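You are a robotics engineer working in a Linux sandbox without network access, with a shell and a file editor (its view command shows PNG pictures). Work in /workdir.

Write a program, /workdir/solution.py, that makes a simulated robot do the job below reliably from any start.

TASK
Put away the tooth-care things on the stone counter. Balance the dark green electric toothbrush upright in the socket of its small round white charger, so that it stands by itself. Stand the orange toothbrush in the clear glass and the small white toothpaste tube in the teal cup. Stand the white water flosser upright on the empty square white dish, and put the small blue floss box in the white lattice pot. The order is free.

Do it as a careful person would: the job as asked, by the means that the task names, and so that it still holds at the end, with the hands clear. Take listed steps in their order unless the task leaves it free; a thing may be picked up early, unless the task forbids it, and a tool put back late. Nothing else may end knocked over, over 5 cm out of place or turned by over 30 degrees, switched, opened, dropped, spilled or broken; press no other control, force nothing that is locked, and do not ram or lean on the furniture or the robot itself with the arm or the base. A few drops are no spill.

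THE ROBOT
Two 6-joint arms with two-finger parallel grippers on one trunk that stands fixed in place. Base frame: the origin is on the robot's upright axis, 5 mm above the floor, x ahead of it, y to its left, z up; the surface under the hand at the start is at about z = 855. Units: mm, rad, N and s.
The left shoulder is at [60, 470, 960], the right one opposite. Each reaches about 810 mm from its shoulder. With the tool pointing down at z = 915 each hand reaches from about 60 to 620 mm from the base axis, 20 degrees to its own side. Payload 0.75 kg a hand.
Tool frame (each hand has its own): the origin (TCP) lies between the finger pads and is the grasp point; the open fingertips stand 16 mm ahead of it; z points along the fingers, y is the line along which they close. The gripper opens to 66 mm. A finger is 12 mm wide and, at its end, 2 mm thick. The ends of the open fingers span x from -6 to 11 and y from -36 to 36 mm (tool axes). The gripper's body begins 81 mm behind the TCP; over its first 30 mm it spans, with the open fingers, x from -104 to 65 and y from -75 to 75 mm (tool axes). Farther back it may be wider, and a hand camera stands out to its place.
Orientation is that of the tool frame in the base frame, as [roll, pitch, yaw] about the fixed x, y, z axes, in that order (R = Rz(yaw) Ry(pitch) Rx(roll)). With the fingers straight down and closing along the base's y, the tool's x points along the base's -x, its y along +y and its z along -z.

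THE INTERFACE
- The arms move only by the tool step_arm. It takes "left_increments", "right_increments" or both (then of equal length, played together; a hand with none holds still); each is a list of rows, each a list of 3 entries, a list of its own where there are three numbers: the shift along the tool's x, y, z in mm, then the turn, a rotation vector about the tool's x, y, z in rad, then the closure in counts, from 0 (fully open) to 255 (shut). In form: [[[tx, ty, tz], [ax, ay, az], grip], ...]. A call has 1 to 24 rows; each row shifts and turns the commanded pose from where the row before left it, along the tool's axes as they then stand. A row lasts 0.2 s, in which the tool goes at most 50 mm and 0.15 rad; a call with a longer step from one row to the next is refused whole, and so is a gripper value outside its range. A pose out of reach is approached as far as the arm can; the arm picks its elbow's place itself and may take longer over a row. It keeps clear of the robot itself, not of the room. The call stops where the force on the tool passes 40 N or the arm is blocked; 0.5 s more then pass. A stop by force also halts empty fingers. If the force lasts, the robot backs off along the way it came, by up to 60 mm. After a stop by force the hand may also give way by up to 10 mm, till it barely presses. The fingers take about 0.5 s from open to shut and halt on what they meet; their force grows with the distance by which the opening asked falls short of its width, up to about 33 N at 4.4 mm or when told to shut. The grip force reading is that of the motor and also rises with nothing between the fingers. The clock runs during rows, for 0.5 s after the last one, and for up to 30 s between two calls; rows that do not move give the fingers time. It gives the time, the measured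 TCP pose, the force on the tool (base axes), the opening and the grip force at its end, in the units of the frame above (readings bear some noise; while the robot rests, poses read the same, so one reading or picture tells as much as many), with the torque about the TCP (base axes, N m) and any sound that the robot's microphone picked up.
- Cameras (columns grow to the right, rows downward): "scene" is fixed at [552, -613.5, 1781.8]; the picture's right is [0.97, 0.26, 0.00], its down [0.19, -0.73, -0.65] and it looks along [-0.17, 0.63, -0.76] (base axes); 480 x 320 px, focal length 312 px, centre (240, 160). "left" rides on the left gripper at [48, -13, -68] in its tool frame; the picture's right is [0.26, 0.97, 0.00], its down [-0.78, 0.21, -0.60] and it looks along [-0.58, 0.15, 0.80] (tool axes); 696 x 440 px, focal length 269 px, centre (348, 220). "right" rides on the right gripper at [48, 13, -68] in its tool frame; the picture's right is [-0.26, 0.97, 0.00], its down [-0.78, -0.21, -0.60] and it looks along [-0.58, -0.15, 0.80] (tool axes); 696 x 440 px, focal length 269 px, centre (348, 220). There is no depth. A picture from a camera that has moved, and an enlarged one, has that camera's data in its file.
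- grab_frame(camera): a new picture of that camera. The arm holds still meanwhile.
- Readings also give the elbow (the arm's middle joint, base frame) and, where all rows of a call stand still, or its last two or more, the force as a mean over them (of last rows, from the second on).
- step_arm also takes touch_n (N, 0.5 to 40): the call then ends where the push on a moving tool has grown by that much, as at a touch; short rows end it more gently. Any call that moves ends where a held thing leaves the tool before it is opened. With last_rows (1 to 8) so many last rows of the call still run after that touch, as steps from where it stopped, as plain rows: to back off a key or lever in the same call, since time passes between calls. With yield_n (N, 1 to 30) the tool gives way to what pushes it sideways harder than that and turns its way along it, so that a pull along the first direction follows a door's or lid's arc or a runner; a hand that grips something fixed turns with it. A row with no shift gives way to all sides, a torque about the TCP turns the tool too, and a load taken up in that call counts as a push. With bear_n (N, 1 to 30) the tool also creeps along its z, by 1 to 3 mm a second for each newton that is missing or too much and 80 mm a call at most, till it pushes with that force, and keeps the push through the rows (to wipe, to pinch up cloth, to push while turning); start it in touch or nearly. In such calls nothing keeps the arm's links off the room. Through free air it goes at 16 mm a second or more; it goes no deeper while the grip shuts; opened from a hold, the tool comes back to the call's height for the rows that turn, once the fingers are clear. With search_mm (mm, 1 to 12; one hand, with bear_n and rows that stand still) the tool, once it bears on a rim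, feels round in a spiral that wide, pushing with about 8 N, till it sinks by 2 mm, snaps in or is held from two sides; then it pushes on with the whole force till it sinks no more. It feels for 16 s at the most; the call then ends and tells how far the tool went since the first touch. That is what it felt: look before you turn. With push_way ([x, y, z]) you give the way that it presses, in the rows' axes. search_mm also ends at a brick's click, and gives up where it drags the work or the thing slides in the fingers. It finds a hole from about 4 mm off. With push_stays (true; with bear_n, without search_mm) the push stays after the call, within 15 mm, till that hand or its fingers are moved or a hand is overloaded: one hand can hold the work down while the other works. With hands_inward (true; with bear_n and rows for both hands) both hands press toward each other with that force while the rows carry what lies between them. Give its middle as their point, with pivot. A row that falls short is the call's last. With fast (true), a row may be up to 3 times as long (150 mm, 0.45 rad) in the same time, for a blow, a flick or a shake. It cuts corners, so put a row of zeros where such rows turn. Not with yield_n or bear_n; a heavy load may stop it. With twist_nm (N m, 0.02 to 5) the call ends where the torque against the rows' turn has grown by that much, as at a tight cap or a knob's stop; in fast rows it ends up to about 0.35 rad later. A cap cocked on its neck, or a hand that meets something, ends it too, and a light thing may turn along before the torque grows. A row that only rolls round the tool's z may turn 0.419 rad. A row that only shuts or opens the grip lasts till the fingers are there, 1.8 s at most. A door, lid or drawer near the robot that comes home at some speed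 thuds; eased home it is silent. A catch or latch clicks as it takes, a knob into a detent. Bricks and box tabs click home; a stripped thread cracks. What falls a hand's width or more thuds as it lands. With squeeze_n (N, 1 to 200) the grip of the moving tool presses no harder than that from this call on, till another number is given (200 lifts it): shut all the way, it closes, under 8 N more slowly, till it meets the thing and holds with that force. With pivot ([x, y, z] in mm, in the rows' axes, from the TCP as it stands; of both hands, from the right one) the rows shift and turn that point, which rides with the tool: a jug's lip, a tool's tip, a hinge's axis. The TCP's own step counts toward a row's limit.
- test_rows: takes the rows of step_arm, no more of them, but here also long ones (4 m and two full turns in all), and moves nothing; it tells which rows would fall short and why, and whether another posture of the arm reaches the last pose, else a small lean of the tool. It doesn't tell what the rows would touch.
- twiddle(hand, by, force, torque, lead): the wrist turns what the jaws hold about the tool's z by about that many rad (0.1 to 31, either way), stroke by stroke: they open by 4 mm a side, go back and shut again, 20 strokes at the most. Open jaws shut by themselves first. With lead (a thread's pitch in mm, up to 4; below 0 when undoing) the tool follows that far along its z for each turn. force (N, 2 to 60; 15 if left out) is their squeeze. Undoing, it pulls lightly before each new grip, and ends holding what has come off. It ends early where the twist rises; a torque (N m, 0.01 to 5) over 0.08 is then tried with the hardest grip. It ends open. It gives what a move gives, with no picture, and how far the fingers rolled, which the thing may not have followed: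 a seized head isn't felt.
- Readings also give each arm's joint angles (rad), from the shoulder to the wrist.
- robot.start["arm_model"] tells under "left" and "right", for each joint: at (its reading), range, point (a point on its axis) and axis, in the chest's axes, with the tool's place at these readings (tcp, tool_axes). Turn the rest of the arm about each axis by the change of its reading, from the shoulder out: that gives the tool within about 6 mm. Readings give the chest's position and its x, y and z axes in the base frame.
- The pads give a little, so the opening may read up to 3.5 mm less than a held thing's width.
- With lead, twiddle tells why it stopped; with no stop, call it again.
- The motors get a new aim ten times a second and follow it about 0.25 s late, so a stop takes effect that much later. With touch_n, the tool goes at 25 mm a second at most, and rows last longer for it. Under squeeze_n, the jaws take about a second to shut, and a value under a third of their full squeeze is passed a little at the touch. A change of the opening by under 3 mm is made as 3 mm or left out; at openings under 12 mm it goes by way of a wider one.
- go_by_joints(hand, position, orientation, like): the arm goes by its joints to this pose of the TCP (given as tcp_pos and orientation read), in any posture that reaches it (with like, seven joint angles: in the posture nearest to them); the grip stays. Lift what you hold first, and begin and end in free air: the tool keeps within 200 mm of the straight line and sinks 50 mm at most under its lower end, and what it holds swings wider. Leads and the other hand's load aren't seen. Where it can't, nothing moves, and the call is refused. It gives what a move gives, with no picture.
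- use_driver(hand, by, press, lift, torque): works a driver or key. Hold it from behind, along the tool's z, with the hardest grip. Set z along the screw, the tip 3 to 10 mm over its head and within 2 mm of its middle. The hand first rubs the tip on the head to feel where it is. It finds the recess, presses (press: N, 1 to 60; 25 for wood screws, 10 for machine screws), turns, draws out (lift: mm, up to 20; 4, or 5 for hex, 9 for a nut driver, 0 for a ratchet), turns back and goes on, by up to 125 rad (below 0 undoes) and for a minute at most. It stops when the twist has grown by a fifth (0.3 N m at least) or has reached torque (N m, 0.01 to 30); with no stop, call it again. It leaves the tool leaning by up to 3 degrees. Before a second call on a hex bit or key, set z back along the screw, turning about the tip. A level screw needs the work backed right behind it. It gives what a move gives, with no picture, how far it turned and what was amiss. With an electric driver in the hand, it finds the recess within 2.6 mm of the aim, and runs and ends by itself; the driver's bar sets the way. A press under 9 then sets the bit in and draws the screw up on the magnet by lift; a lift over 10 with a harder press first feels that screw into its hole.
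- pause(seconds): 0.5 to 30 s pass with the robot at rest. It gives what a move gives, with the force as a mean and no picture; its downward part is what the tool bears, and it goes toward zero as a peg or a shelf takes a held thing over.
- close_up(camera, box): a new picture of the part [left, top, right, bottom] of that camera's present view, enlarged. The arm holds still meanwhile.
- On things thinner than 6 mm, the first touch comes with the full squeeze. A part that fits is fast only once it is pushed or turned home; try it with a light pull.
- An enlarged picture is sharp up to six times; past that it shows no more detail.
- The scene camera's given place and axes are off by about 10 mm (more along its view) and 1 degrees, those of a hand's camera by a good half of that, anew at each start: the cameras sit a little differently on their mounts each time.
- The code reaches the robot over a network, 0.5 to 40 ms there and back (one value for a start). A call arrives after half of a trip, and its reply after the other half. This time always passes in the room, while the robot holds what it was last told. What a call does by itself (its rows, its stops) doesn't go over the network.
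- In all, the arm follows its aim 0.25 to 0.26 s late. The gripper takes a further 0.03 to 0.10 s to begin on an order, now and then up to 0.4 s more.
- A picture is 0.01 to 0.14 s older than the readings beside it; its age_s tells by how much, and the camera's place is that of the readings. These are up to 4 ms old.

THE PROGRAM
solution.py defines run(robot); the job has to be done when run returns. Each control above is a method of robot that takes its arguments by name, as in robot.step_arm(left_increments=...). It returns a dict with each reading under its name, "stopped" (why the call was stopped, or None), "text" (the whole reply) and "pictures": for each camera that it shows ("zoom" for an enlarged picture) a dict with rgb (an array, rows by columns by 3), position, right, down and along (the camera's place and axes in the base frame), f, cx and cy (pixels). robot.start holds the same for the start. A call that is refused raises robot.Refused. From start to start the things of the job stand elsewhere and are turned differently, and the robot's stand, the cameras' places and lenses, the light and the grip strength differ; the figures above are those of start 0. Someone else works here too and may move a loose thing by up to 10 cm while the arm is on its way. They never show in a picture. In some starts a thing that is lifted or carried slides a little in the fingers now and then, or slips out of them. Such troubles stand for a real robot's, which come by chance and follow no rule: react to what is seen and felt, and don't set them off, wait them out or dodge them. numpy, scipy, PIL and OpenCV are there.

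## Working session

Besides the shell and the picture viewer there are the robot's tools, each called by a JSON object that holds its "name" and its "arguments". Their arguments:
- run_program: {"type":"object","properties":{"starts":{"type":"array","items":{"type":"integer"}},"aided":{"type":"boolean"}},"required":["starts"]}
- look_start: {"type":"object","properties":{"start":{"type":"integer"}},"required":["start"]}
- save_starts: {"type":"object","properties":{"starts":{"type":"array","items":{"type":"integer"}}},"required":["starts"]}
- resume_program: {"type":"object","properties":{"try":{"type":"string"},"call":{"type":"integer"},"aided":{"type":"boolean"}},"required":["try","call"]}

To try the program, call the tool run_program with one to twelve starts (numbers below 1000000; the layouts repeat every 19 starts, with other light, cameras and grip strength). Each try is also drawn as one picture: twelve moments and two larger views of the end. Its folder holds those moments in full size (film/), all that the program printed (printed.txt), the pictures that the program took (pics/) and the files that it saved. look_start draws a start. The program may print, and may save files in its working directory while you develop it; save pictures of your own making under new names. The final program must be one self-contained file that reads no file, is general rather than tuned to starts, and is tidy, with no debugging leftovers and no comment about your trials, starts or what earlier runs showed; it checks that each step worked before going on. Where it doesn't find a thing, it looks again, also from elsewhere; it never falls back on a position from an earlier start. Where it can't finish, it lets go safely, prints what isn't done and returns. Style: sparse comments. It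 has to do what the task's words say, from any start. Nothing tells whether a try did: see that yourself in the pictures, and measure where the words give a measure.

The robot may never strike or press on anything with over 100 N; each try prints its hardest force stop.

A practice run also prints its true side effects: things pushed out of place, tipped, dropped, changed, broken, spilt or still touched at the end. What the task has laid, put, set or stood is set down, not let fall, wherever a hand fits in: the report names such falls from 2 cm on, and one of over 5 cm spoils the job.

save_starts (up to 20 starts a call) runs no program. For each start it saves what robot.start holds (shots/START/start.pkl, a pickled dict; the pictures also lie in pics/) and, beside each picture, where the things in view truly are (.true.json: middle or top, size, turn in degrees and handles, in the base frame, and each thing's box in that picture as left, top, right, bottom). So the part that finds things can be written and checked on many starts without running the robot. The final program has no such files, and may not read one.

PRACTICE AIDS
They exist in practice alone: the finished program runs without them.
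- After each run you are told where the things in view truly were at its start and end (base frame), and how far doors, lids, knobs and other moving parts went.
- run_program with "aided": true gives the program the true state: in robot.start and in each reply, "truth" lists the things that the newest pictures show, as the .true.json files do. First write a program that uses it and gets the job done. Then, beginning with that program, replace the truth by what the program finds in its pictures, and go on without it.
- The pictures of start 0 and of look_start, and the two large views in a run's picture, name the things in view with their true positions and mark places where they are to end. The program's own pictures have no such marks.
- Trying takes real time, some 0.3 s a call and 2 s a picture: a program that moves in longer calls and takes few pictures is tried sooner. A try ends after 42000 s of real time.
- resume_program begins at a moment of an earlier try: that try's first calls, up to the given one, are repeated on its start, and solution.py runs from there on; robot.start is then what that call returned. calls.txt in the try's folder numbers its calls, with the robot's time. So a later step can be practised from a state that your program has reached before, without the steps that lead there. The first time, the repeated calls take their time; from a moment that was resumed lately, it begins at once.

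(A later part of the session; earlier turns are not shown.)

{"name": "run_program", "arguments": {"starts": [239,240,241,242,243,244,245,246,1001,1002,1003,1004]}}

```text
start 239: the program ran to its end; ended at 1067 s after 1287 calls; force stops 2, the hardest at 44 N; side effects: tooth glass was pushed out of place; picture: runs/022_start239/film.png
truly, at the start (base frame, mm): electric toothbrush middle [568.0, 38.0, 970.0], turned 86.0 degrees; toothbrush charger top [693.0, 99.0, 871.0], turned -94.0 degrees; toothbrush middle [471.0, 48.0, 864.0], turned 86.0 degrees; tooth glass middle [479.0, 203.0, 909.0], turned -97.0 degrees; toothpaste tube middle [420.0, 315.0, 902.0], turned -143.0 degrees; rinsing cup middle [620.0, 351.0, 909.0], turned 168.0 degrees; water flosser middle [500.0, -307.0, 976.0], turned -25.0 degrees; tablet dish middle [549.0, -116.0, 863.0], turned -14.0 degrees; dental floss box middle [523.0, 332.0, 866.0], turned 148.0 degrees; lattice pot middle [627.0, 461.0, 900.0], turned -92.0 degrees; blue dental floss lid middle [524.0, 333.0, 875.0], turned to -0.0 degrees (shut 0.0, open 120.0); make-up brush middle [606.0, -417.0, 874.0], turned 88.0 degrees
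truly, at the end (base frame, mm): electric toothbrush middle [693.0, 96.0, 982.0], turned 118.0 degrees; toothbrush charger top [693.0, 96.0, 871.0], turned -93.0 degrees; toothbrush middle [550.0, 156.0, 864.0], turned -166.0 degrees; tooth glass middle [465.0, 188.0, 909.0], turned -137.0 degrees; toothpaste tube middle [631.0, 352.0, 906.0], turned 180.0 degrees; rinsing cup middle [620.0, 351.0, 909.0], turned 168.0 degrees; water flosser middle [549.0, -118.0, 980.0], turned -30.0 degrees; tablet dish middle [549.0, -116.0, 863.0], turned -14.0 degrees; dental floss box middle [629.0, 456.0, 887.0], turned -144.0 degrees; lattice pot middle [627.0, 455.0, 900.0], turned -91.0 degrees; blue dental floss lid middle [624.0, 463.0, 889.0], turned to 0.0 degrees (shut 0.0, open 120.0); polishing cloth middle [572.0, 609.0, 865.0], its own corners [[693.0, 547.0, 862.0], [692.0, 551.0, 868.0], [452.0, 555.0, 868.0], [452.0, 551.0, 862.0]], 52% lying open; make-up brush middle [606.0, -417.0, 874.0], turned 88.0 degrees
truly, parts that move: blue dental floss lid turns from 0 (shut) to 120 (open) degrees: -0 at the start, -0 to -0 on the way, 0 at the end; brush head turns from -40 (shut) to 40 (open) degrees: -40 at the start, -40 to -40 on the way, -40 at the end; electric toothbrush button slides from 0 (shut) to 2 (open) mm: -0 at the start, -0 to -0 on the way, -0 at the end; water flosser button slides from 0 (shut) to 3 (open) mm: -0 at the start, -0 to -0 on the way, -0 at the end; pill crusher lever turns from 0 (shut) to 80 (open) degrees: 0 at the start, 0 to 0 on the way, 0 at the end; facial steamer switch turns from -8 (shut) to 8 (open) degrees: -8 at the start, -8 to -8 on the way, -8 at the end; ultrasonic cleaner start button slides from 0 (shut) to 3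 (open) mm: -0 at the start, -0 to -0 on the way, -0 at the end
floss box: the hand is held up on its way
floss box: stopped in row 6 (left hand): the force on the tool passed its limit at 43 N (the readings are from after the stop); the commanded pose is now the measured one
floss box: the hand is held up on its way
floss box: stopped in row 6 (left hand): the force on the tool passed its limit at 44 N (the readings are from after the stop); the commanded pose is now the measured one
orange toothbrush: out of reach
Not done: the orange toothbrush is not seen in the glass.

start 240: the program ran to its end; ended at 497 s after 669 calls; force stops 0; side effects: none; picture: runs/022_start240/film.png
truly, at the start (base frame, mm): electric toothbrush middle [571.0, -188.0, 978.0], turned 93.0 degrees; toothbrush charger top [686.0, -111.0, 879.0], turned -86.0 degrees; toothbrush middle [473.0, -192.0, 872.0], turned 93.0 degrees; tooth glass middle [547.0, -111.0, 918.0], turned 180.0 degrees; toothpaste tube middle [479.0, -43.0, 911.0], turned -81.0 degrees; rinsing cup middle [561.0, 27.0, 918.0], turned 86.0 degrees; water flosser middle [547.0, -532.0, 985.0], turned -118.0 degrees; tablet dish middle [575.0, -303.0, 871.0], turned 83.0 degrees; dental floss box middle [476.0, 237.0, 874.0], turned -104.0 degrees; lattice pot middle [577.0, 228.0, 908.0], turned 56.0 degrees; brush head middle [581.0, -187.0, 1080.0], turned to -40.0 degrees (shut -40.0, open 40.0); counter stop valve middle [450.0, 653.0, 967.0], turned to 90.0 degrees (shut 0.0, open 90.0); polishing cloth middle [496.0, 378.0, 873.0], its own corners [[625.0, 334.0, 871.0], [623.0, 338.0, 876.0], [385.0, 309.0, 876.0], [386.0, 304.0, 871.0]], 52% lying open; blue dental floss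 lid middle [475.0, 238.0, 884.0], turned to -0.0 degrees (shut 0.0, open 120.0)
truly, at the end (base frame, mm): electric toothbrush middle [686.0, -109.0, 991.0], turned 54.0 degrees; toothbrush charger top [686.0, -110.0, 879.0], turned -86.0 degrees; toothbrush middle [569.0, -111.0, 952.0], turned -6.0 degrees; tooth glass middle [547.0, -111.0, 918.0], turned 180.0 degrees; toothpaste tube middle [570.0, 15.0, 915.0], turned -47.0 degrees; rinsing cup middle [561.0, 27.0, 918.0], turned 86.0 degrees; water flosser middle [574.0, -299.0, 989.0], turned -122.0 degrees; tablet dish middle [575.0, -303.0, 871.0], turned 83.0 degrees; dental floss box middle [589.0, 223.0, 896.0], turned 43.0 degrees; lattice pot middle [578.0, 230.0, 908.0], turned 56.0 degrees; counter stop valve middle [450.0, 653.0, 967.0], turned to 90.0 degrees (shut 0.0, open 90.0); water flosser button middle [583.0, -305.0, 996.0], slid to -0.0 (shut 0.0, open 3.0); polishing cloth middle [496.0, 378.0, 873.0], its own corners [[625.0, 334.0, 871.0], [623.0, 338.0, 876.0], [385.0, 309.0, 876.0], [386.0, 304.0, 871.0]], 52% lying open; blue dental floss lid middle [582.0, 230.0, 896.0], turned to 0.0 degrees (shut 0.0, open 120.0)
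truly, parts that move: brush head turns from -40 (shut) to 40 (open) degrees: -40 at the start, -40 to -40 on the way, -40 at the end; counter stop valve turns from 0 (shut) to 90 (open) degrees: 90 at the start, 90 to 90 on the way, 90 at the end; blue dental floss lid turns from 0 (shut) to 120 (open) degrees: -0 at the start, -0 to 0.3 on the way, 0 at the end; electric toothbrush button slides from 0 (shut) to 2 (open) mm: -0 at the start, -0 to -0 on the way, -0 at the end; pill crusher lever turns from 0 (shut) to 80 (open) degrees: 0 at the start, 0 to 0 on the way, 0 at the end; water flosser button slides from 0 (shut) to 3 (open) mm: -0 at the start, -0 to -0 on the way, -0 at the end; facial steamer switch turns from -8 (shut) to 8 (open) degrees: -8 at the start, -8 to -8 on the way, -8 at the end; basin cupboard right door turns from 0 (shut) to 95 (open) degrees: 14.9 at the start, 14.9 to 14.9 on the way, 14.9 at the end

start 241: the program ran to its end; ended at 473 s after 622 calls; force stops 0; side effects: none; picture: runs/022_start241/film.png
truly, at the start (base frame, mm): electric toothbrush middle [487.0, -109.0, 971.0], turned 93.0 degrees; toothbrush charger top [603.0, -33.0, 872.0], turned -87.0 degrees; toothbrush middle [389.0, -111.0, 865.0], turned 93.0 degrees; tooth glass middle [456.0, -29.0, 910.0], turned 60.0 degrees; toothpaste tube middle [376.0, 113.0, 904.0], turned -36.0 degrees; rinsing cup middle [518.0, 83.0, 910.0], turned 93.0 degrees; water flosser middle [397.0, -429.0, 977.0], turned -104.0 degrees; tablet dish middle [497.0, -261.0, 864.0], turned 2.0 degrees; dental floss box middle [412.0, 312.0, 866.0], turned 40.0 degrees; lattice pot middle [503.0, 187.0, 901.0], turned 78.0 degrees; blue dental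 floss lid middle [412.0, 312.0, 875.0], turned to -0.0 degrees (shut 0.0, open 120.0); make-up brush middle [580.0, -556.0, 874.0], turned 95.0 degrees
truly, at the end (base frame, mm): electric toothbrush middle [603.0, -34.0, 983.0], turned 79.0 degrees; toothbrush charger top [603.0, -34.0, 872.0], turned -87.0 degrees; toothbrush middle [471.0, -15.0, 945.0], turned 45.0 degrees; tooth glass middle [456.0, -29.0, 910.0], turned 60.0 degrees; toothpaste tube middle [531.0, 73.0, 908.0], turned -43.0 degrees; rinsing cup middle [518.0, 83.0, 910.0], turned 93.0 degrees; water flosser middle [495.0, -259.0, 981.0], turned -100.0 degrees; tablet dish middle [497.0, -261.0, 864.0], turned 2.0 degrees; dental floss box middle [507.0, 184.0, 870.0], turned -63.0 degrees; lattice pot middle [504.0, 188.0, 901.0], turned 78.0 degrees; polishing cloth middle [420.0, 458.0, 866.0], its own corners [[548.0, 412.0, 863.0], [547.0, 416.0, 869.0], [308.0, 390.0, 869.0], [309.0, 386.0, 863.0]], 52% lying open; water flosser button middle [506.0, -260.0, 989.0], slid to -0.0 (shut 0.0, open 3.0); counter stop valve middle [378.0, 734.0, 960.0], turned to 90.0 degrees (shut 0.0, open 90.0); make-up brush middle [580.0, -556.0, 874.0], turned 95.0 degrees; gold ring middle [633.0, -458.0, 867.0], turned 93.0 degrees; blue dental floss lid middle [506.0, 184.0, 879.0], turned to -0.0 degrees (shut 0.0, open 120.0)
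truly, parts that move: blue dental floss lid turns from 0 (shut) to 120 (open) degrees: -0 at the start, -0 to -0 on the way, -0 at the end; brush head turns from -40 (shut) to 40 (open) degrees: -40 at the start, -40 to -40 on the way, -40 at the end; electric toothbrush button slides from 0 (shut) to 2 (open) mm: -0 at the start, -0 to -0 on the way, -0 at the end; water flosser button slides from 0 (shut) to 3 (open) mm: -0 at the start, -0 to -0 on the way, -0 at the end; pill crusher lever turns from 0 (shut) to 80 (open) degrees: 0 at the start, 0 to 0 on the way, 0 at the end; counter stop valve turns from 0 (shut) to 90 (open) degrees: 90 at the start, 90 to 90 on the way, 90 at the end; facial steamer switch turns from -8 (shut) to 8 (open) degrees: -8 at the start, -8 to -8 on the way, -8 at the end

start 242: the program ran to its end; ended at 366 s after 520 calls; force stops 0; side effects: none; picture: runs/022_start242/film.png
truly, at the start (base frame, mm): electric toothbrush middle [577.0, 272.0, 974.0], turned 91.0 degrees; toothbrush charger top [696.0, 343.0, 875.0], turned -89.0 degrees; toothbrush middle [479.0, 272.0, 868.0], turned 91.0 degrees; tooth glass middle [600.0, 348.0, 913.0], turned 173.0 degrees; toothpaste tube middle [473.0, 556.0, 906.0], turned 63.0 degrees; rinsing cup middle [626.0, 478.0, 913.0], turned 178.0 degrees; water flosser middle [406.0, 55.0, 980.0], turned -5.0 degrees; tablet dish middle [572.0, 152.0, 867.0], turned -78.0 degrees; dental floss box middle [448.0, 457.0, 869.0], turned 115.0 degrees; lattice pot middle [577.0, 603.0, 906.0], turned -128.0 degrees; brush head middle [587.0, 272.0, 1076.0], turned to -40.0 degrees (shut -40.0, open 40.0); blue dental floss lid middle [447.0, 456.0, 885.0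], turned to 16.5 degrees (shut 0.0, open 120.0)
truly, at the end (base frame, mm): electric toothbrush middle [697.0, 344.0, 986.0], turned 98.0 degrees; toothbrush charger top [697.0, 344.0, 875.0], turned -89.0 degrees; toothbrush middle [616.0, 361.0, 948.0], turned 46.0 degrees; tooth glass middle [600.0, 348.0, 913.0], turned 173.0 degrees; toothpaste tube middle [624.0, 478.0, 910.0], turned 0.0 degrees; rinsing cup middle [626.0, 478.0, 913.0], turned 178.0 degrees; water flosser middle [574.0, 150.0, 984.0], turned 18.0 degrees; tablet dish middle [572.0, 152.0, 867.0], turned -78.0 degrees; dental floss box middle [572.0, 606.0, 874.0], turned -119.0 degrees; lattice pot middle [577.0, 602.0, 906.0], turned -128.0 degrees; blue dental floss lid middle [573.0, 605.0, 889.0], turned to 15.6 degrees (shut 0.0, open 120.0); water flosser button middle [571.0, 161.0, 992.0], slid to -0.0 (shut 0.0, open 3.0)
truly, parts that move: brush head turns from -40 (shut) to 40 (open) degrees: -40 at the start, -40 to -40 on the way, -40 at the end; blue dental floss lid turns from 0 (shut) to 120 (open) degrees: 16.5 at the start, 15.6 to 16.5 on the way, 15.6 at the end; electric toothbrush button slides from 0 (shut) to 2 (open) mm: -0 at the start, -0 to -0 on the way, -0 at the end; water flosser button slides from 0 (shut) to 3 (open) mm: -0 at the start, -0 to -0 on the way, -0 at the end; pill crusher lever turns from 0 (shut) to 80 (open) degrees: 0 at the start, 0 to 0 on the way, 0 at the end; make-up mirror glass turns from 0 (shut) to 50 (open) degrees: -0 at the start, -0 to -0 on the way, -0 at the end; facial steamer switch turns from -8 (shut) to 8 (open) degrees: -8 at the start, -8 to -8 on the way, -8 at the end

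start 243: the program ran to its end; ended at 438 s after 590 calls; force stops 0; side effects: none; picture: runs/022_start243/film.png
truly, at the start (base frame, mm): electric toothbrush middle [523.0, 10.0, 971.0], turned 95.0 degrees; toothbrush charger top [636.0, 91.0, 872.0], turned -85.0 degrees; toothbrush middle [426.0, 3.0, 865.0], turned 95.0 degrees; tooth glass middle [496.0, 105.0, 910.0], turned -86.0 degrees; toothpaste tube middle [333.0, 168.0, 903.0], turned -156.0 degrees; rinsing cup middle [515.0, 208.0, 910.0], turned 121.0 degrees; water flosser middle [386.0, -180.0, 977.0], turned 3.0 degrees; tablet dish middle [528.0, -134.0, 864.0], turned -175.0 degrees; dental floss box middle [354.0, 440.0, 866.0], turned -153.0 degrees; lattice pot middle [511.0, 395.0, 903.0], turned -54.0 degrees; water flosser button middle [385.0, -169.0, 985.0], slid to -0.0 (shut 0.0, open 3.0); brush head middle [533.0, 11.0, 1073.0], turned to -40.0 degrees (shut -40.0, open 40.0); blue dental floss lid middle [355.0, 438.0, 885.0], turned to 22.4 degrees (shut 0.0, open 120.0); toothbrush charger middle [636.0, 91.0, 874.0], turned -85.0 degrees
truly, at the end (base frame, mm): electric toothbrush middle [637.0, 91.0, 983.0], turned 54.0 degrees; toothbrush charger top [636.0, 91.0, 872.0], turned -85.0 degrees; toothbrush middle [498.0, 124.0, 945.0], turned 89.0 degrees; tooth glass middle [497.0, 105.0, 910.0], turned -86.0 degrees; toothpaste tube middle [515.0, 209.0, 907.0], turned -151.0 degrees; rinsing cup middle [515.0, 208.0, 910.0], turned 121.0 degrees; water flosser middle [528.0, -133.0, 981.0], turned -19.0 degrees; tablet dish middle [528.0, -134.0, 864.0], turned -175.0 degrees; dental floss box middle [521.0, 403.0, 888.0], turned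 145.0 degrees; lattice pot middle [511.0, 395.0, 903.0], turned -54.0 degrees; polishing cloth middle [432.0, 573.0, 865.0], its own corners [[562.0, 533.0, 863.0], [560.0, 537.0, 869.0], [322.0, 501.0, 869.0], [324.0, 497.0, 863.0]], 52% lying open; blue dental floss lid middle [511.0, 388.0, 888.0], turned to 22.0 degrees (shut 0.0, open 120.0); make-up brush middle [636.0, -432.0, 875.0], turned 97.0 degrees; water flosser button middle [532.0, -122.0, 989.0], slid to -0.0 (shut 0.0, open 3.0); counter stop valve middle [377.0, 847.0, 960.0], turned to 90.0 degrees (shut 0.0, open 90.0)
truly, parts that move: water flosser button slides from 0 (shut) to 3 (open) mm: -0 at the start, -0 to -0 on the way, -0 at the end; brush head turns from -40 (shut) to 40 (open) degrees: -40 at the start, -40 to -40 on the way, -40 at the end; blue dental floss lid turns from 0 (shut) to 120 (open) degrees: 22.4 at the start, 22 to 22.4 on the way, 22 at the end; electric toothbrush button slides from 0 (shut) to 2 (open) mm: -0 at the start, -0 to -0 on the way, -0 at the end; pill crusher lever turns from 0 (shut) to 80 (open) degrees: 0 at the start, 0 to 0 on the way, 0 at the end; counter stop valve turns from 0 (shut) to 90 (open) degrees: 90 at the start, 90 to 90 on the way, 90 at the end; facial steamer switch turns from -8 (shut) to 8 (open) degrees: -8 at the start, -8 to -8 on the way, -8 at the end; dental top drawer slides from 0 (shut) to 380 (open) mm: 75.3 at the start, 75.3 to 75.3 on the way, 75.3 at the end

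start 244: the program ran to its end; ended at 393 s after 556 calls; force stops 0; side effects: none; picture: runs/022_start244/film.png
truly, at the start (base frame, mm): electric toothbrush middle [523.0, 82.0, 977.0], turned 89.0 degrees; toothbrush charger top [644.0, 150.0, 878.0], turned -90.0 degrees; toothbrush middle [426.0, 85.0, 871.0], turned 89.0 degrees; tooth glass middle [536.0, 161.0, 916.0], turned -144.0 degrees; toothpaste tube middle [361.0, 247.0, 910.0], turned 124.0 degrees; rinsing cup middle [518.0, 260.0, 916.0], turned 175.0 degrees; water flosser middle [394.0, -197.0, 984.0], turned 28.0 degrees; tablet dish middle [520.0, -15.0, 870.0], turned -2.0 degrees; dental floss box middle [345.0, 356.0, 873.0], turned -1.0 degrees; lattice pot middle [542.0, 455.0, 908.0], turned -31.0 degrees; blue dental floss lid middle [345.0, 355.0, 883.0], turned to -0.0 degrees (shut 0.0, open 120.0); brush head middle [533.0, 82.0, 1079.0], turned to -40.0 degrees (shut -40.0, open 40.0); make-up brush middle [595.0, -370.0, 881.0], turned 91.0 degrees; toothbrush charger middle [644.0, 150.0, 880.0], turned -90.0 degrees
truly, at the end (base frame, mm): electric toothbrush middle [644.0, 151.0, 989.0], turned 16.0 degrees; toothbrush charger top [643.0, 151.0, 878.0], turned -91.0 degrees; toothbrush middle [553.0, 173.0, 951.0], turned 44.0 degrees; tooth glass middle [536.0, 160.0, 916.0], turned -144.0 degrees; toothpaste tube middle [520.0, 257.0, 914.0], turned 116.0 degrees; rinsing cup middle [518.0, 260.0, 916.0], turned 175.0 degrees; water flosser middle [523.0, -19.0, 988.0], turned 59.0 degrees; tablet dish middle [520.0, -15.0, 870.0], turned -2.0 degrees; dental floss box middle [544.0, 454.0, 877.0], turned -92.0 degrees; lattice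 pot middle [544.0, 454.0, 908.0], turned -31.0 degrees; blue dental floss lid middle [544.0, 454.0, 887.0], turned to -0.0 degrees (shut 0.0, open 120.0); polishing cloth middle [490.0, 651.0, 872.0], its own corners [[615.0, 598.0, 869.0], [614.0, 602.0, 875.0], [374.0, 590.0, 875.0], [374.0, 586.0, 870.0]], 52% lying open; make-up brush middle [595.0, -370.0, 881.0], turned 91.0 degrees; brush head middle [646.0, 141.0, 1091.0], turned to -40.0 degrees (shut -40.0, open 40.0)
truly, parts that move: blue dental floss lid turns from 0 (shut) to 120 (open) degrees: -0 at the start, -0 to -0 on the way, -0 at the end; brush head turns from -40 (shut) to 40 (open) degrees: -40 at the start, -40 to -40 on the way, -40 at the end; electric toothbrush button slides from 0 (shut) to 2 (open) mm: -0 at the start, -0 to -0 on the way, -0 at the end; water flosser button slides from 0 (shut) to 3 (open) mm: -0 at the start, -0 to -0 on the way, -0 at the end; pill crusher lever turns from 0 (shut) to 80 (open) degrees: 0 at the start, 0 to 0 on the way, 0 at the end; facial steamer switch turns from -8 (shut) to 8 (open) degrees: -8 at the start, -8 to -8 on the way, -8 at the end
toothpaste tube: stopped in row 5 (left hand): the held thing left the tool; the commanded pose is now the measured one

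start 245: the program ran to its end; ended at 362 s after 528 calls; force stops 0; side effects: none; picture: runs/022_start245/film.png
truly, at the start (base frame, mm): electric toothbrush middle [515.0, 1.0, 961.0], turned 89.0 degrees; toothbrush charger top [636.0, 70.0, 862.0], turned -91.0 degrees; toothbrush middle [418.0, 4.0, 855.0], turned 89.0 degrees; tooth glass middle [537.0, 74.0, 900.0], turned 87.0 degrees; toothpaste tube middle [402.0, 210.0, 893.0], turned 51.0 degrees; rinsing cup middle [519.0, 168.0, 900.0], turned 4.0 degrees; water flosser middle [504.0, -318.0, 967.0], turned -149.0 degrees; tablet dish middle [514.0, -139.0, 854.0], turned 89.0 degrees; dental floss box middle [402.0, 420.0, 857.0], turned 155.0 degrees; lattice pot middle [536.0, 337.0, 890.0], turned -163.0 degrees; brush head middle [525.0, 1.0, 1063.0], turned to -40.0 degrees (shut -40.0, open 40.0); blue dental floss lid middle [402.0, 418.0, 874.0], turned to 21.3 degrees (shut 0.0, open 120.0)
truly, at the end (base frame, mm): electric toothbrush middle [635.0, 71.0, 973.0], turned 79.0 degrees; toothbrush charger top [635.0, 71.0, 862.0], turned -91.0 degrees; toothbrush middle [552.0, 86.0, 936.0], turned 44.0 degrees; tooth glass middle [537.0, 74.0, 900.0], turned 87.0 degrees; toothpaste tube middle [529.0, 167.0, 897.0], turned 15.0 degrees; rinsing cup middle [519.0, 168.0, 900.0], turned 4.0 degrees; water flosser middle [514.0, -138.0, 971.0], turned -111.0 degrees; tablet dish middle [514.0, -139.0, 854.0], turned 89.0 degrees; dental floss box middle [544.0, 333.0, 877.0], turned -143.0 degrees; lattice pot middle [536.0, 337.0, 890.0], turned -164.0 degrees; polishing cloth middle [481.0, 571.0, 856.0], its own corners [[606.0, 518.0, 853.0], [605.0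, 522.0, 859.0], [365.0, 510.0, 859.0], [365.0, 505.0, 853.0]], 52% lying open; blue dental floss lid middle [534.0, 346.0, 879.0], turned to 20.6 degrees (shut 0.0, open 120.0); make-up brush middle [588.0, -450.0, 865.0], turned 91.0 degrees; water flosser button middle [525.0, -142.0, 979.0], slid to -0.0 (shut 0.0, open 3.0); wax disc middle [657.0, -476.0, 861.0], turned 89.0 degrees; wax disc middle [656.0, -524.0, 861.0], turned 89.0 degrees
truly, parts that move: brush head turns from -40 (shut) to 40 (open) degrees: -40 at the start, -40 to -40 on the way, -40 at the end; blue dental floss lid turns from 0 (shut) to 120 (open) degrees: 21.3 at the start, 20.6 to 21.3 on the way, 20.6 at the end; water flosser button slides from 0 (shut) to 3 (open) mm: -0 at the start, -0 to -0 on the way, -0 at the end; electric toothbrush button slides from 0 (shut) to 2 (open) mm: -0 at the start, -0 to -0 on the way, -0 at the end; pill crusher lever turns from 0 (shut) to 80 (open) degrees: 0 at the start, 0 to 0 on the way, 0 at the end; facial steamer switch turns from -8 (shut) to 8 (open) degrees: -8 at the start, -8 to -8 on the way, -8 at the end

start 246: the program ran to its end; ended at 399 s after 589 calls; force stops 0; side effects: none; picture: runs/022_start246/film.png
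truly, at the start (base frame, mm): electric toothbrush middle [550.0, -9.0, 972.0], turned 90.0 degrees; toothbrush charger top [670.0, 60.0, 873.0], turned -89.0 degrees; toothbrush middle [452.0, -7.0, 866.0], turned 90.0 degrees; tooth glass middle [558.0, 82.0, 912.0], turned -124.0 degrees; toothpaste tube middle [451.0, 309.0, 905.0], turned 46.0 degrees; rinsing cup middle [465.0, 189.0, 912.0], turned 166.0 degrees; water flosser middle [498.0, -314.0, 979.0], turned -52.0 degrees; tablet dish middle [549.0, -149.0, 865.0], turned 90.0 degrees; dental floss box middle [461.0, 383.0, 868.0], turned -128.0 degrees; lattice pot middle [587.0, 411.0, 904.0], turned -60.0 degrees; blue dental floss lid middle [463.0, 382.0, 887.0], turned to 22.5 degrees (shut 0.0, open 120.0); make-up brush middle [620.0, -460.0, 876.0], turned 92.0 degrees
truly, at the end (base frame, mm): electric toothbrush middle [666.0, 60.0, 984.0], turned 49.0 degrees; toothbrush charger top [666.0, 59.0, 873.0], turned -89.0 degrees; toothbrush middle [579.0, 81.0, 947.0], turned 0.0 degrees; tooth glass middle [558.0, 82.0, 912.0], turned -124.0 degrees; toothpaste tube middle [466.0, 189.0, 909.0], turned 15.0 degrees; rinsing cup middle [465.0, 189.0, 912.0], turned 166.0 degrees; water flosser middle [550.0, -151.0, 983.0], turned -32.0 degrees; tablet dish middle [549.0, -149.0, 865.0], turned 90.0 degrees; dental floss box middle [600.0, 423.0, 890.0], turned 133.0 degrees; lattice pot middle [587.0, 411.0, 904.0], turned -60.0 degrees; polishing cloth middle [513.0, 560.0, 867.0], its own corners [[638.0, 507.0, 865.0], [637.0, 511.0, 870.0], [397.0, 498.0, 870.0], [398.0, 494.0, 865.0]], 52% lying open; blue dental floss lid middle [586.0, 410.0, 890.0], turned to 22.5 degrees (shut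 0.0, open 120.0); make-up brush middle [620.0, -460.0, 876.0], turned 92.0 degrees; water flosser button middle [556.0, -142.0, 990.0], slid to -0.0 (shut 0.0, open 3.0)
truly, parts that move: blue dental floss lid turns from 0 (shut) to 120 (open) degrees: 22.5 at the start, 22.5 to 22.5 on the way, 22.5 at the end; brush head turns from -40 (shut) to 40 (open) degrees: -40 at the start, -40 to -40 on the way, -40 at the end; electric toothbrush button slides from 0 (shut) to 2 (open) mm: -0 at the start, -0 to -0 on the way, -0 at the end; water flosser button slides from 0 (shut) to 3 (open) mm: -0 at the start, -0 to -0 on the way, -0 at the end; pill crusher lever turns from 0 (shut) to 80 (open) degrees: 0 at the start, 0 to 0 on the way, 0 at the end; facial steamer switch turns from -8 (shut) to 8 (open) degrees: -8 at the start, -8 to -8 on the way, -8 at the end; counter stop valve turns from 0 (shut) to 90 (open) degrees: 90 at the start, 90 to 90 on the way, 90 at the end

start 1001: the program ran to its end; ended at 443 s after 618 calls; force stops 0; side effects: none; picture: runs/022_start1001/film.png
truly, at the start (base frame, mm): electric toothbrush middle [487.0, -109.0, 971.0], turned 93.0 degrees; toothbrush charger top [603.0, -33.0, 872.0], turned -87.0 degrees; toothbrush middle [389.0, -111.0, 865.0], turned 93.0 degrees; tooth glass middle [456.0, -29.0, 910.0], turned 60.0 degrees; toothpaste tube middle [376.0, 113.0, 904.0], turned -36.0 degrees; rinsing cup middle [518.0, 83.0, 910.0], turned 93.0 degrees; water flosser middle [397.0, -429.0, 977.0], turned -104.0 degrees; tablet dish middle [497.0, -260.0, 864.0], turned 2.0 degrees; dental floss box middle [412.0, 312.0, 866.0], turned 40.0 degrees; lattice pot middle [503.0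, 187.0, 901.0], turned 78.0 degrees; brush head middle [497.0, -108.0, 1073.0], turned to -40.0 degrees (shut -40.0, open 40.0); water flosser button middle [408.0, -432.0, 985.0], slid to -0.0 (shut 0.0, open 3.0); blue dental floss lid middle [412.0, 312.0, 875.0], turned to -0.0 degrees (shut 0.0, open 120.0); pill crusher lever middle [696.0, -219.0, 990.0], turned to 0.0 degrees (shut 0.0, open 80.0); toothbrush charger middle [603.0, -33.0, 874.0], turned -87.0 degrees
truly, at the end (base frame, mm): electric toothbrush middle [604.0, -33.0, 983.0], turned 75.0 degrees; toothbrush charger top [604.0, -33.0, 872.0], turned -87.0 degrees; toothbrush middle [477.0, -31.0, 945.0], turned -5.0 degrees; tooth glass middle [456.0, -29.0, 910.0], turned 60.0 degrees; toothpaste tube middle [529.0, 73.0, 908.0], turned -43.0 degrees; rinsing cup middle [518.0, 83.0, 910.0], turned 93.0 degrees; water flosser middle [496.0, -262.0, 981.0], turned -101.0 degrees; tablet dish middle [497.0, -260.0, 864.0], turned 2.0 degrees; dental floss box middle [500.0, 191.0, 870.0], turned -48.0 degrees; lattice pot middle [504.0, 188.0, 901.0], turned 78.0 degrees; polishing cloth middle [420.0, 458.0, 866.0], its own corners [[548.0, 412.0, 863.0], [547.0, 416.0, 869.0], [308.0, 390.0, 869.0], [309.0, 386.0, 863.0]], 52% lying open; water flosser button middle [507.0, -264.0, 989.0], slid to -0.0 (shut 0.0, open 3.0); counter stop valve middle [378.0, 734.0, 960.0], turned to 90.0 degrees (shut 0.0, open 90.0); make-up brush middle [580.0, -556.0, 874.0], turned 95.0 degrees; gold ring middle [633.0, -458.0, 867.0], turned 93.0 degrees; blue dental floss lid middle [499.0, 191.0, 878.0], turned to -0.0 degrees (shut 0.0, open 120.0)
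truly, parts that move: brush head turns from -40 (shut) to 40 (open) degrees: -40 at the start, -40 to -40 on the way, -40 at the end; water flosser button slides from 0 (shut) to 3 (open) mm: -0 at the start, -0 to -0 on the way, -0 at the end; blue dental floss lid turns from 0 (shut) to 120 (open) degrees: -0 at the start, -0 to -0 on the way, -0 at the end; pill crusher lever turns from 0 (shut) to 80 (open) degrees: 0 at the start, 0 to 0 on the way, 0 at the end; electric toothbrush button slides from 0 (shut) to 2 (open) mm: -0 at the start, -0 to -0 on the way, -0 at the end; counter stop valve turns from 0 (shut) to 90 (open) degrees: 90 at the start, 90 to 90 on the way, 90 at the end; facial steamer switch turns from -8 (shut) to 8 (open) degrees: -8 at the start, -8 to -8 on the way, -8 at the end

start 1002: the program ran to its end; ended at 350 s after 485 calls; force stops 0; side effects: none; picture: runs/022_start1002/film.png
truly, at the start (base frame, mm): electric toothbrush middle [577.0, 272.0, 974.0], turned 91.0 degrees; toothbrush charger top [696.0, 343.0, 875.0], turned -89.0 degrees; toothbrush middle [479.0, 272.0, 868.0], turned 91.0 degrees; tooth glass middle [600.0, 348.0, 913.0], turned 173.0 degrees; toothpaste tube middle [473.0, 556.0, 906.0], turned 63.0 degrees; rinsing cup middle [626.0, 478.0, 913.0], turned 178.0 degrees; water flosser middle [406.0, 55.0, 980.0], turned -5.0 degrees; tablet dish middle [572.0, 152.0, 867.0], turned -78.0 degrees; dental floss box middle [448.0, 457.0, 869.0], turned 115.0 degrees; lattice pot middle [577.0, 603.0, 906.0], turned -128.0 degrees; blue dental floss lid middle [447.0, 456.0, 885.0], turned to 16.5 degrees (shut 0.0, open 120.0)
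truly, at the end (base frame, mm): electric toothbrush middle [696.0, 343.0, 986.0], turned 93.0 degrees; toothbrush charger top [696.0, 343.0, 875.0], turned -89.0 degrees; toothbrush middle [615.0, 361.0, 948.0], turned 44.0 degrees; tooth glass middle [600.0, 348.0, 913.0], turned 173.0 degrees; toothpaste tube middle [636.0, 477.0, 910.0], turned -1.0 degrees; rinsing cup middle [626.0, 478.0, 913.0], turned 178.0 degrees; water flosser middle [574.0, 150.0, 984.0], turned 20.0 degrees; tablet dish middle [572.0, 152.0, 867.0], turned -78.0 degrees; dental floss box middle [586.0, 596.0, 890.0], turned -156.0 degrees; lattice pot middle [577.0, 602.0, 906.0], turned -128.0 degrees; blue dental floss lid middle [580.0, 610.0, 892.0], turned to 15.3 degrees (shut 0.0, open 120.0); water flosser button middle [570.0, 160.0, 992.0], slid to -0.0 (shut 0.0, open 3.0); make-up sponge middle [673.0, -518.0, 875.0]
truly, parts that move: blue dental floss lid turns from 0 (shut) to 120 (open) degrees: 16.5 at the start, 15.3 to 16.5 on the way, 15.3 at the end; brush head turns from -40 (shut) to 40 (open) degrees: -40 at the start, -40 to -40 on the way, -40 at the end; electric toothbrush button slides from 0 (shut) to 2 (open) mm: -0 at the start, -0 to -0 on the way, -0 at the end; water flosser button slides from 0 (shut) to 3 (open) mm: -0 at the start, -0 to -0 on the way, -0 at the end; pill crusher lever turns from 0 (shut) to 80 (open) degrees: 0 at the start, 0 to 0 on the way, 0 at the end; make-up mirror glass turns from 0 (shut) to 50 (open) degrees: -0 at the start, -0 to -0 on the way, -0 at the end; facial steamer switch turns from -8 (shut) to 8 (open) degrees: -8 at the start, -8 to -8 on the way, -8 at the end; dental top drawer slides from 0 (shut) to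 380 (open) mm: 0 at the start, 0 to 0 on the way, 0 at the end

start 1003: the program ran to its end; ended at 452 s after 585 calls; force stops 0; side effects: none; picture: runs/022_start1003/film.png
truly, at the start (base frame, mm): electric toothbrush middle [523.0, 10.0, 971.0], turned 95.0 degrees; toothbrush charger top [636.0, 91.0, 872.0], turned -85.0 degrees; toothbrush middle [426.0, 3.0, 865.0], turned 95.0 degrees; tooth glass middle [496.0, 105.0, 910.0], turned -86.0 degrees; toothpaste tube middle [333.0, 168.0, 903.0], turned -156.0 degrees; rinsing cup middle [515.0, 208.0, 910.0], turned 121.0 degrees; water flosser middle [386.0, -180.0, 977.0], turned 3.0 degrees; tablet dish middle [528.0, -134.0, 864.0], turned -175.0 degrees; dental floss box middle [354.0, 440.0, 866.0], turned -153.0 degrees; lattice pot middle [511.0, 395.0, 903.0], turned -54.0 degrees; blue dental floss lid middle [355.0, 438.0, 885.0], turned to 22.4 degrees (shut 0.0, open 120.0); toothbrush charger middle [636.0, 91.0, 874.0], turned -85.0 degrees; make-up brush middle [636.0, -432.0, 875.0], turned 97.0 degrees
truly, at the end (base frame, mm): electric toothbrush middle [636.0, 89.0, 983.0], turned 58.0 degrees; toothbrush charger top [636.0, 89.0, 872.0], turned -84.0 degrees; toothbrush middle [499.0, 124.0, 945.0], turned 91.0 degrees; tooth glass middle [496.0, 105.0, 910.0], turned -86.0 degrees; toothpaste tube middle [516.0, 208.0, 907.0], turned 178.0 degrees; rinsing cup middle [515.0, 208.0, 910.0], turned 121.0 degrees; water flosser middle [527.0, -136.0, 981.0], turned -19.0 degrees; tablet dish middle [528.0, -134.0, 864.0], turned -175.0 degrees; dental floss box middle [513.0, 398.0, 892.0], turned 151.0 degrees; lattice pot middle [511.0, 395.0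, 903.0], turned -54.0 degrees; polishing cloth middle [432.0, 573.0, 865.0], its own corners [[562.0, 533.0, 863.0], [560.0, 537.0, 869.0], [322.0, 501.0, 869.0], [324.0, 497.0, 863.0]], 52% lying open; blue dental floss lid middle [505.0, 384.0, 883.0], turned to 22.2 degrees (shut 0.0, open 120.0); make-up brush middle [636.0, -432.0, 875.0], turned 97.0 degrees; water flosser button middle [531.0, -125.0, 989.0], slid to -0.0 (shut 0.0, open 3.0); counter stop valve middle [377.0, 847.0, 960.0], turned to 90.0 degrees (shut 0.0, open 90.0)
truly, parts that move: blue dental floss lid turns from 0 (shut) to 120 (open) degrees: 22.4 at the start, 22.2 to 22.4 on the way, 22.2 at the end; water flosser button slides from 0 (shut) to 3 (open) mm: -0 at the start, -0 to -0 on the way, -0 at the end; brush head turns from -40 (shut) to 40 (open) degrees: -40 at the start, -40 to -40 on the way, -40 at the end; electric toothbrush button slides from 0 (shut) to 2 (open) mm: -0 at the start, -0 to -0 on the way, -0 at the end; pill crusher lever turns from 0 (shut) to 80 (open) degrees: 0 at the start, 0 to 0 on the way, 0 at the end; counter stop valve turns from 0 (shut) to 90 (open) degrees: 90 at the start, 90 to 90 on the way, 90 at the end; facial steamer switch turns from -8 (shut) to 8 (open) degrees: -8 at the start, -8 to -8 on the way, -8 at the end; dental top drawer slides from 0 (shut) to 380 (open) mm: 75.3 at the start, 75.3 to 75.3 on the way, 75.3 at the end

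start 1004: the program ran to its end; ended at 359 s after 513 calls; force stops 0; side effects: none; picture: runs/022_start1004/film.png
truly, at the start (base frame, mm): electric toothbrush middle [523.0, 82.0, 977.0], turned 89.0 degrees; toothbrush charger top [644.0, 150.0, 878.0], turned -90.0 degrees; toothbrush middle [426.0, 85.0, 871.0], turned 89.0 degrees; tooth glass middle [536.0, 161.0, 916.0], turned -144.0 degrees; toothpaste tube middle [361.0, 247.0, 910.0], turned 124.0 degrees; rinsing cup middle [518.0, 260.0, 916.0], turned 175.0 degrees; water flosser middle [394.0, -197.0, 984.0], turned 28.0 degrees; tablet dish middle [520.0, -15.0, 870.0], turned -2.0 degrees; dental floss box middle [345.0, 356.0, 873.0], turned -1.0 degrees; lattice pot middle [542.0, 455.0, 908.0], turned -31.0 degrees; blue dental floss lid middle [345.0, 355.0, 883.0], turned to -0.0 degrees (shut 0.0, open 120.0); make-up brush middle [595.0, -370.0, 881.0], turned 91.0 degrees
truly, at the end (base frame, mm): electric toothbrush middle [641.0, 149.0, 989.0], turned 17.0 degrees; toothbrush charger top [641.0, 150.0, 878.0], turned -92.0 degrees; toothbrush middle [552.0, 173.0, 951.0], turned 44.0 degrees; tooth glass middle [536.0, 161.0, 916.0], turned -144.0 degrees; toothpaste tube middle [518.0, 260.0, 914.0], turned 146.0 degrees; rinsing cup middle [518.0, 260.0, 916.0], turned 175.0 degrees; water flosser middle [522.0, -18.0, 988.0], turned 60.0 degrees; tablet dish middle [520.0, -15.0, 870.0], turned -2.0 degrees; dental floss box middle [538.0, 469.0, 896.0], turned 5.0 degrees; lattice pot middle [540.0, 455.0, 908.0], turned -31.0 degrees; blue dental floss lid middle [539.0, 459.0, 898.0], turned to 0.0 degrees (shut 0.0, open 120.0); polishing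 cloth middle [490.0, 651.0, 872.0], its own corners [[615.0, 598.0, 869.0], [614.0, 602.0, 875.0], [374.0, 590.0, 875.0], [374.0, 586.0, 870.0]], 52% lying open; make-up brush middle [595.0, -370.0, 881.0], turned 91.0 degrees; brush head middle [645.0, 140.0, 1091.0], turned to -40.0 degrees (shut -40.0, open 40.0)
truly, parts that move: blue dental floss lid turns from 0 (shut) to 120 (open) degrees: -0 at the start, -0 to -0 on the way, 0 at the end; brush head turns from -40 (shut) to 40 (open) degrees: -40 at the start, -40 to -40 on the way, -40 at the end; electric toothbrush button slides from 0 (shut) to 2 (open) mm: -0 at the start, -0 to -0 on the way, -0 at the end; water flosser button slides from 0 (shut) to 3 (open) mm: -0 at the start, -0 to -0 on the way, -0 at the end; pill crusher lever turns from 0 (shut) to 80 (open) degrees: 0 at the start, 0 to 0 on the way, 0 at the end; facial steamer switch turns from -8 (shut) to 8 (open) degrees: -8 at the start, -8 to -8 on the way, -8 at the end
```

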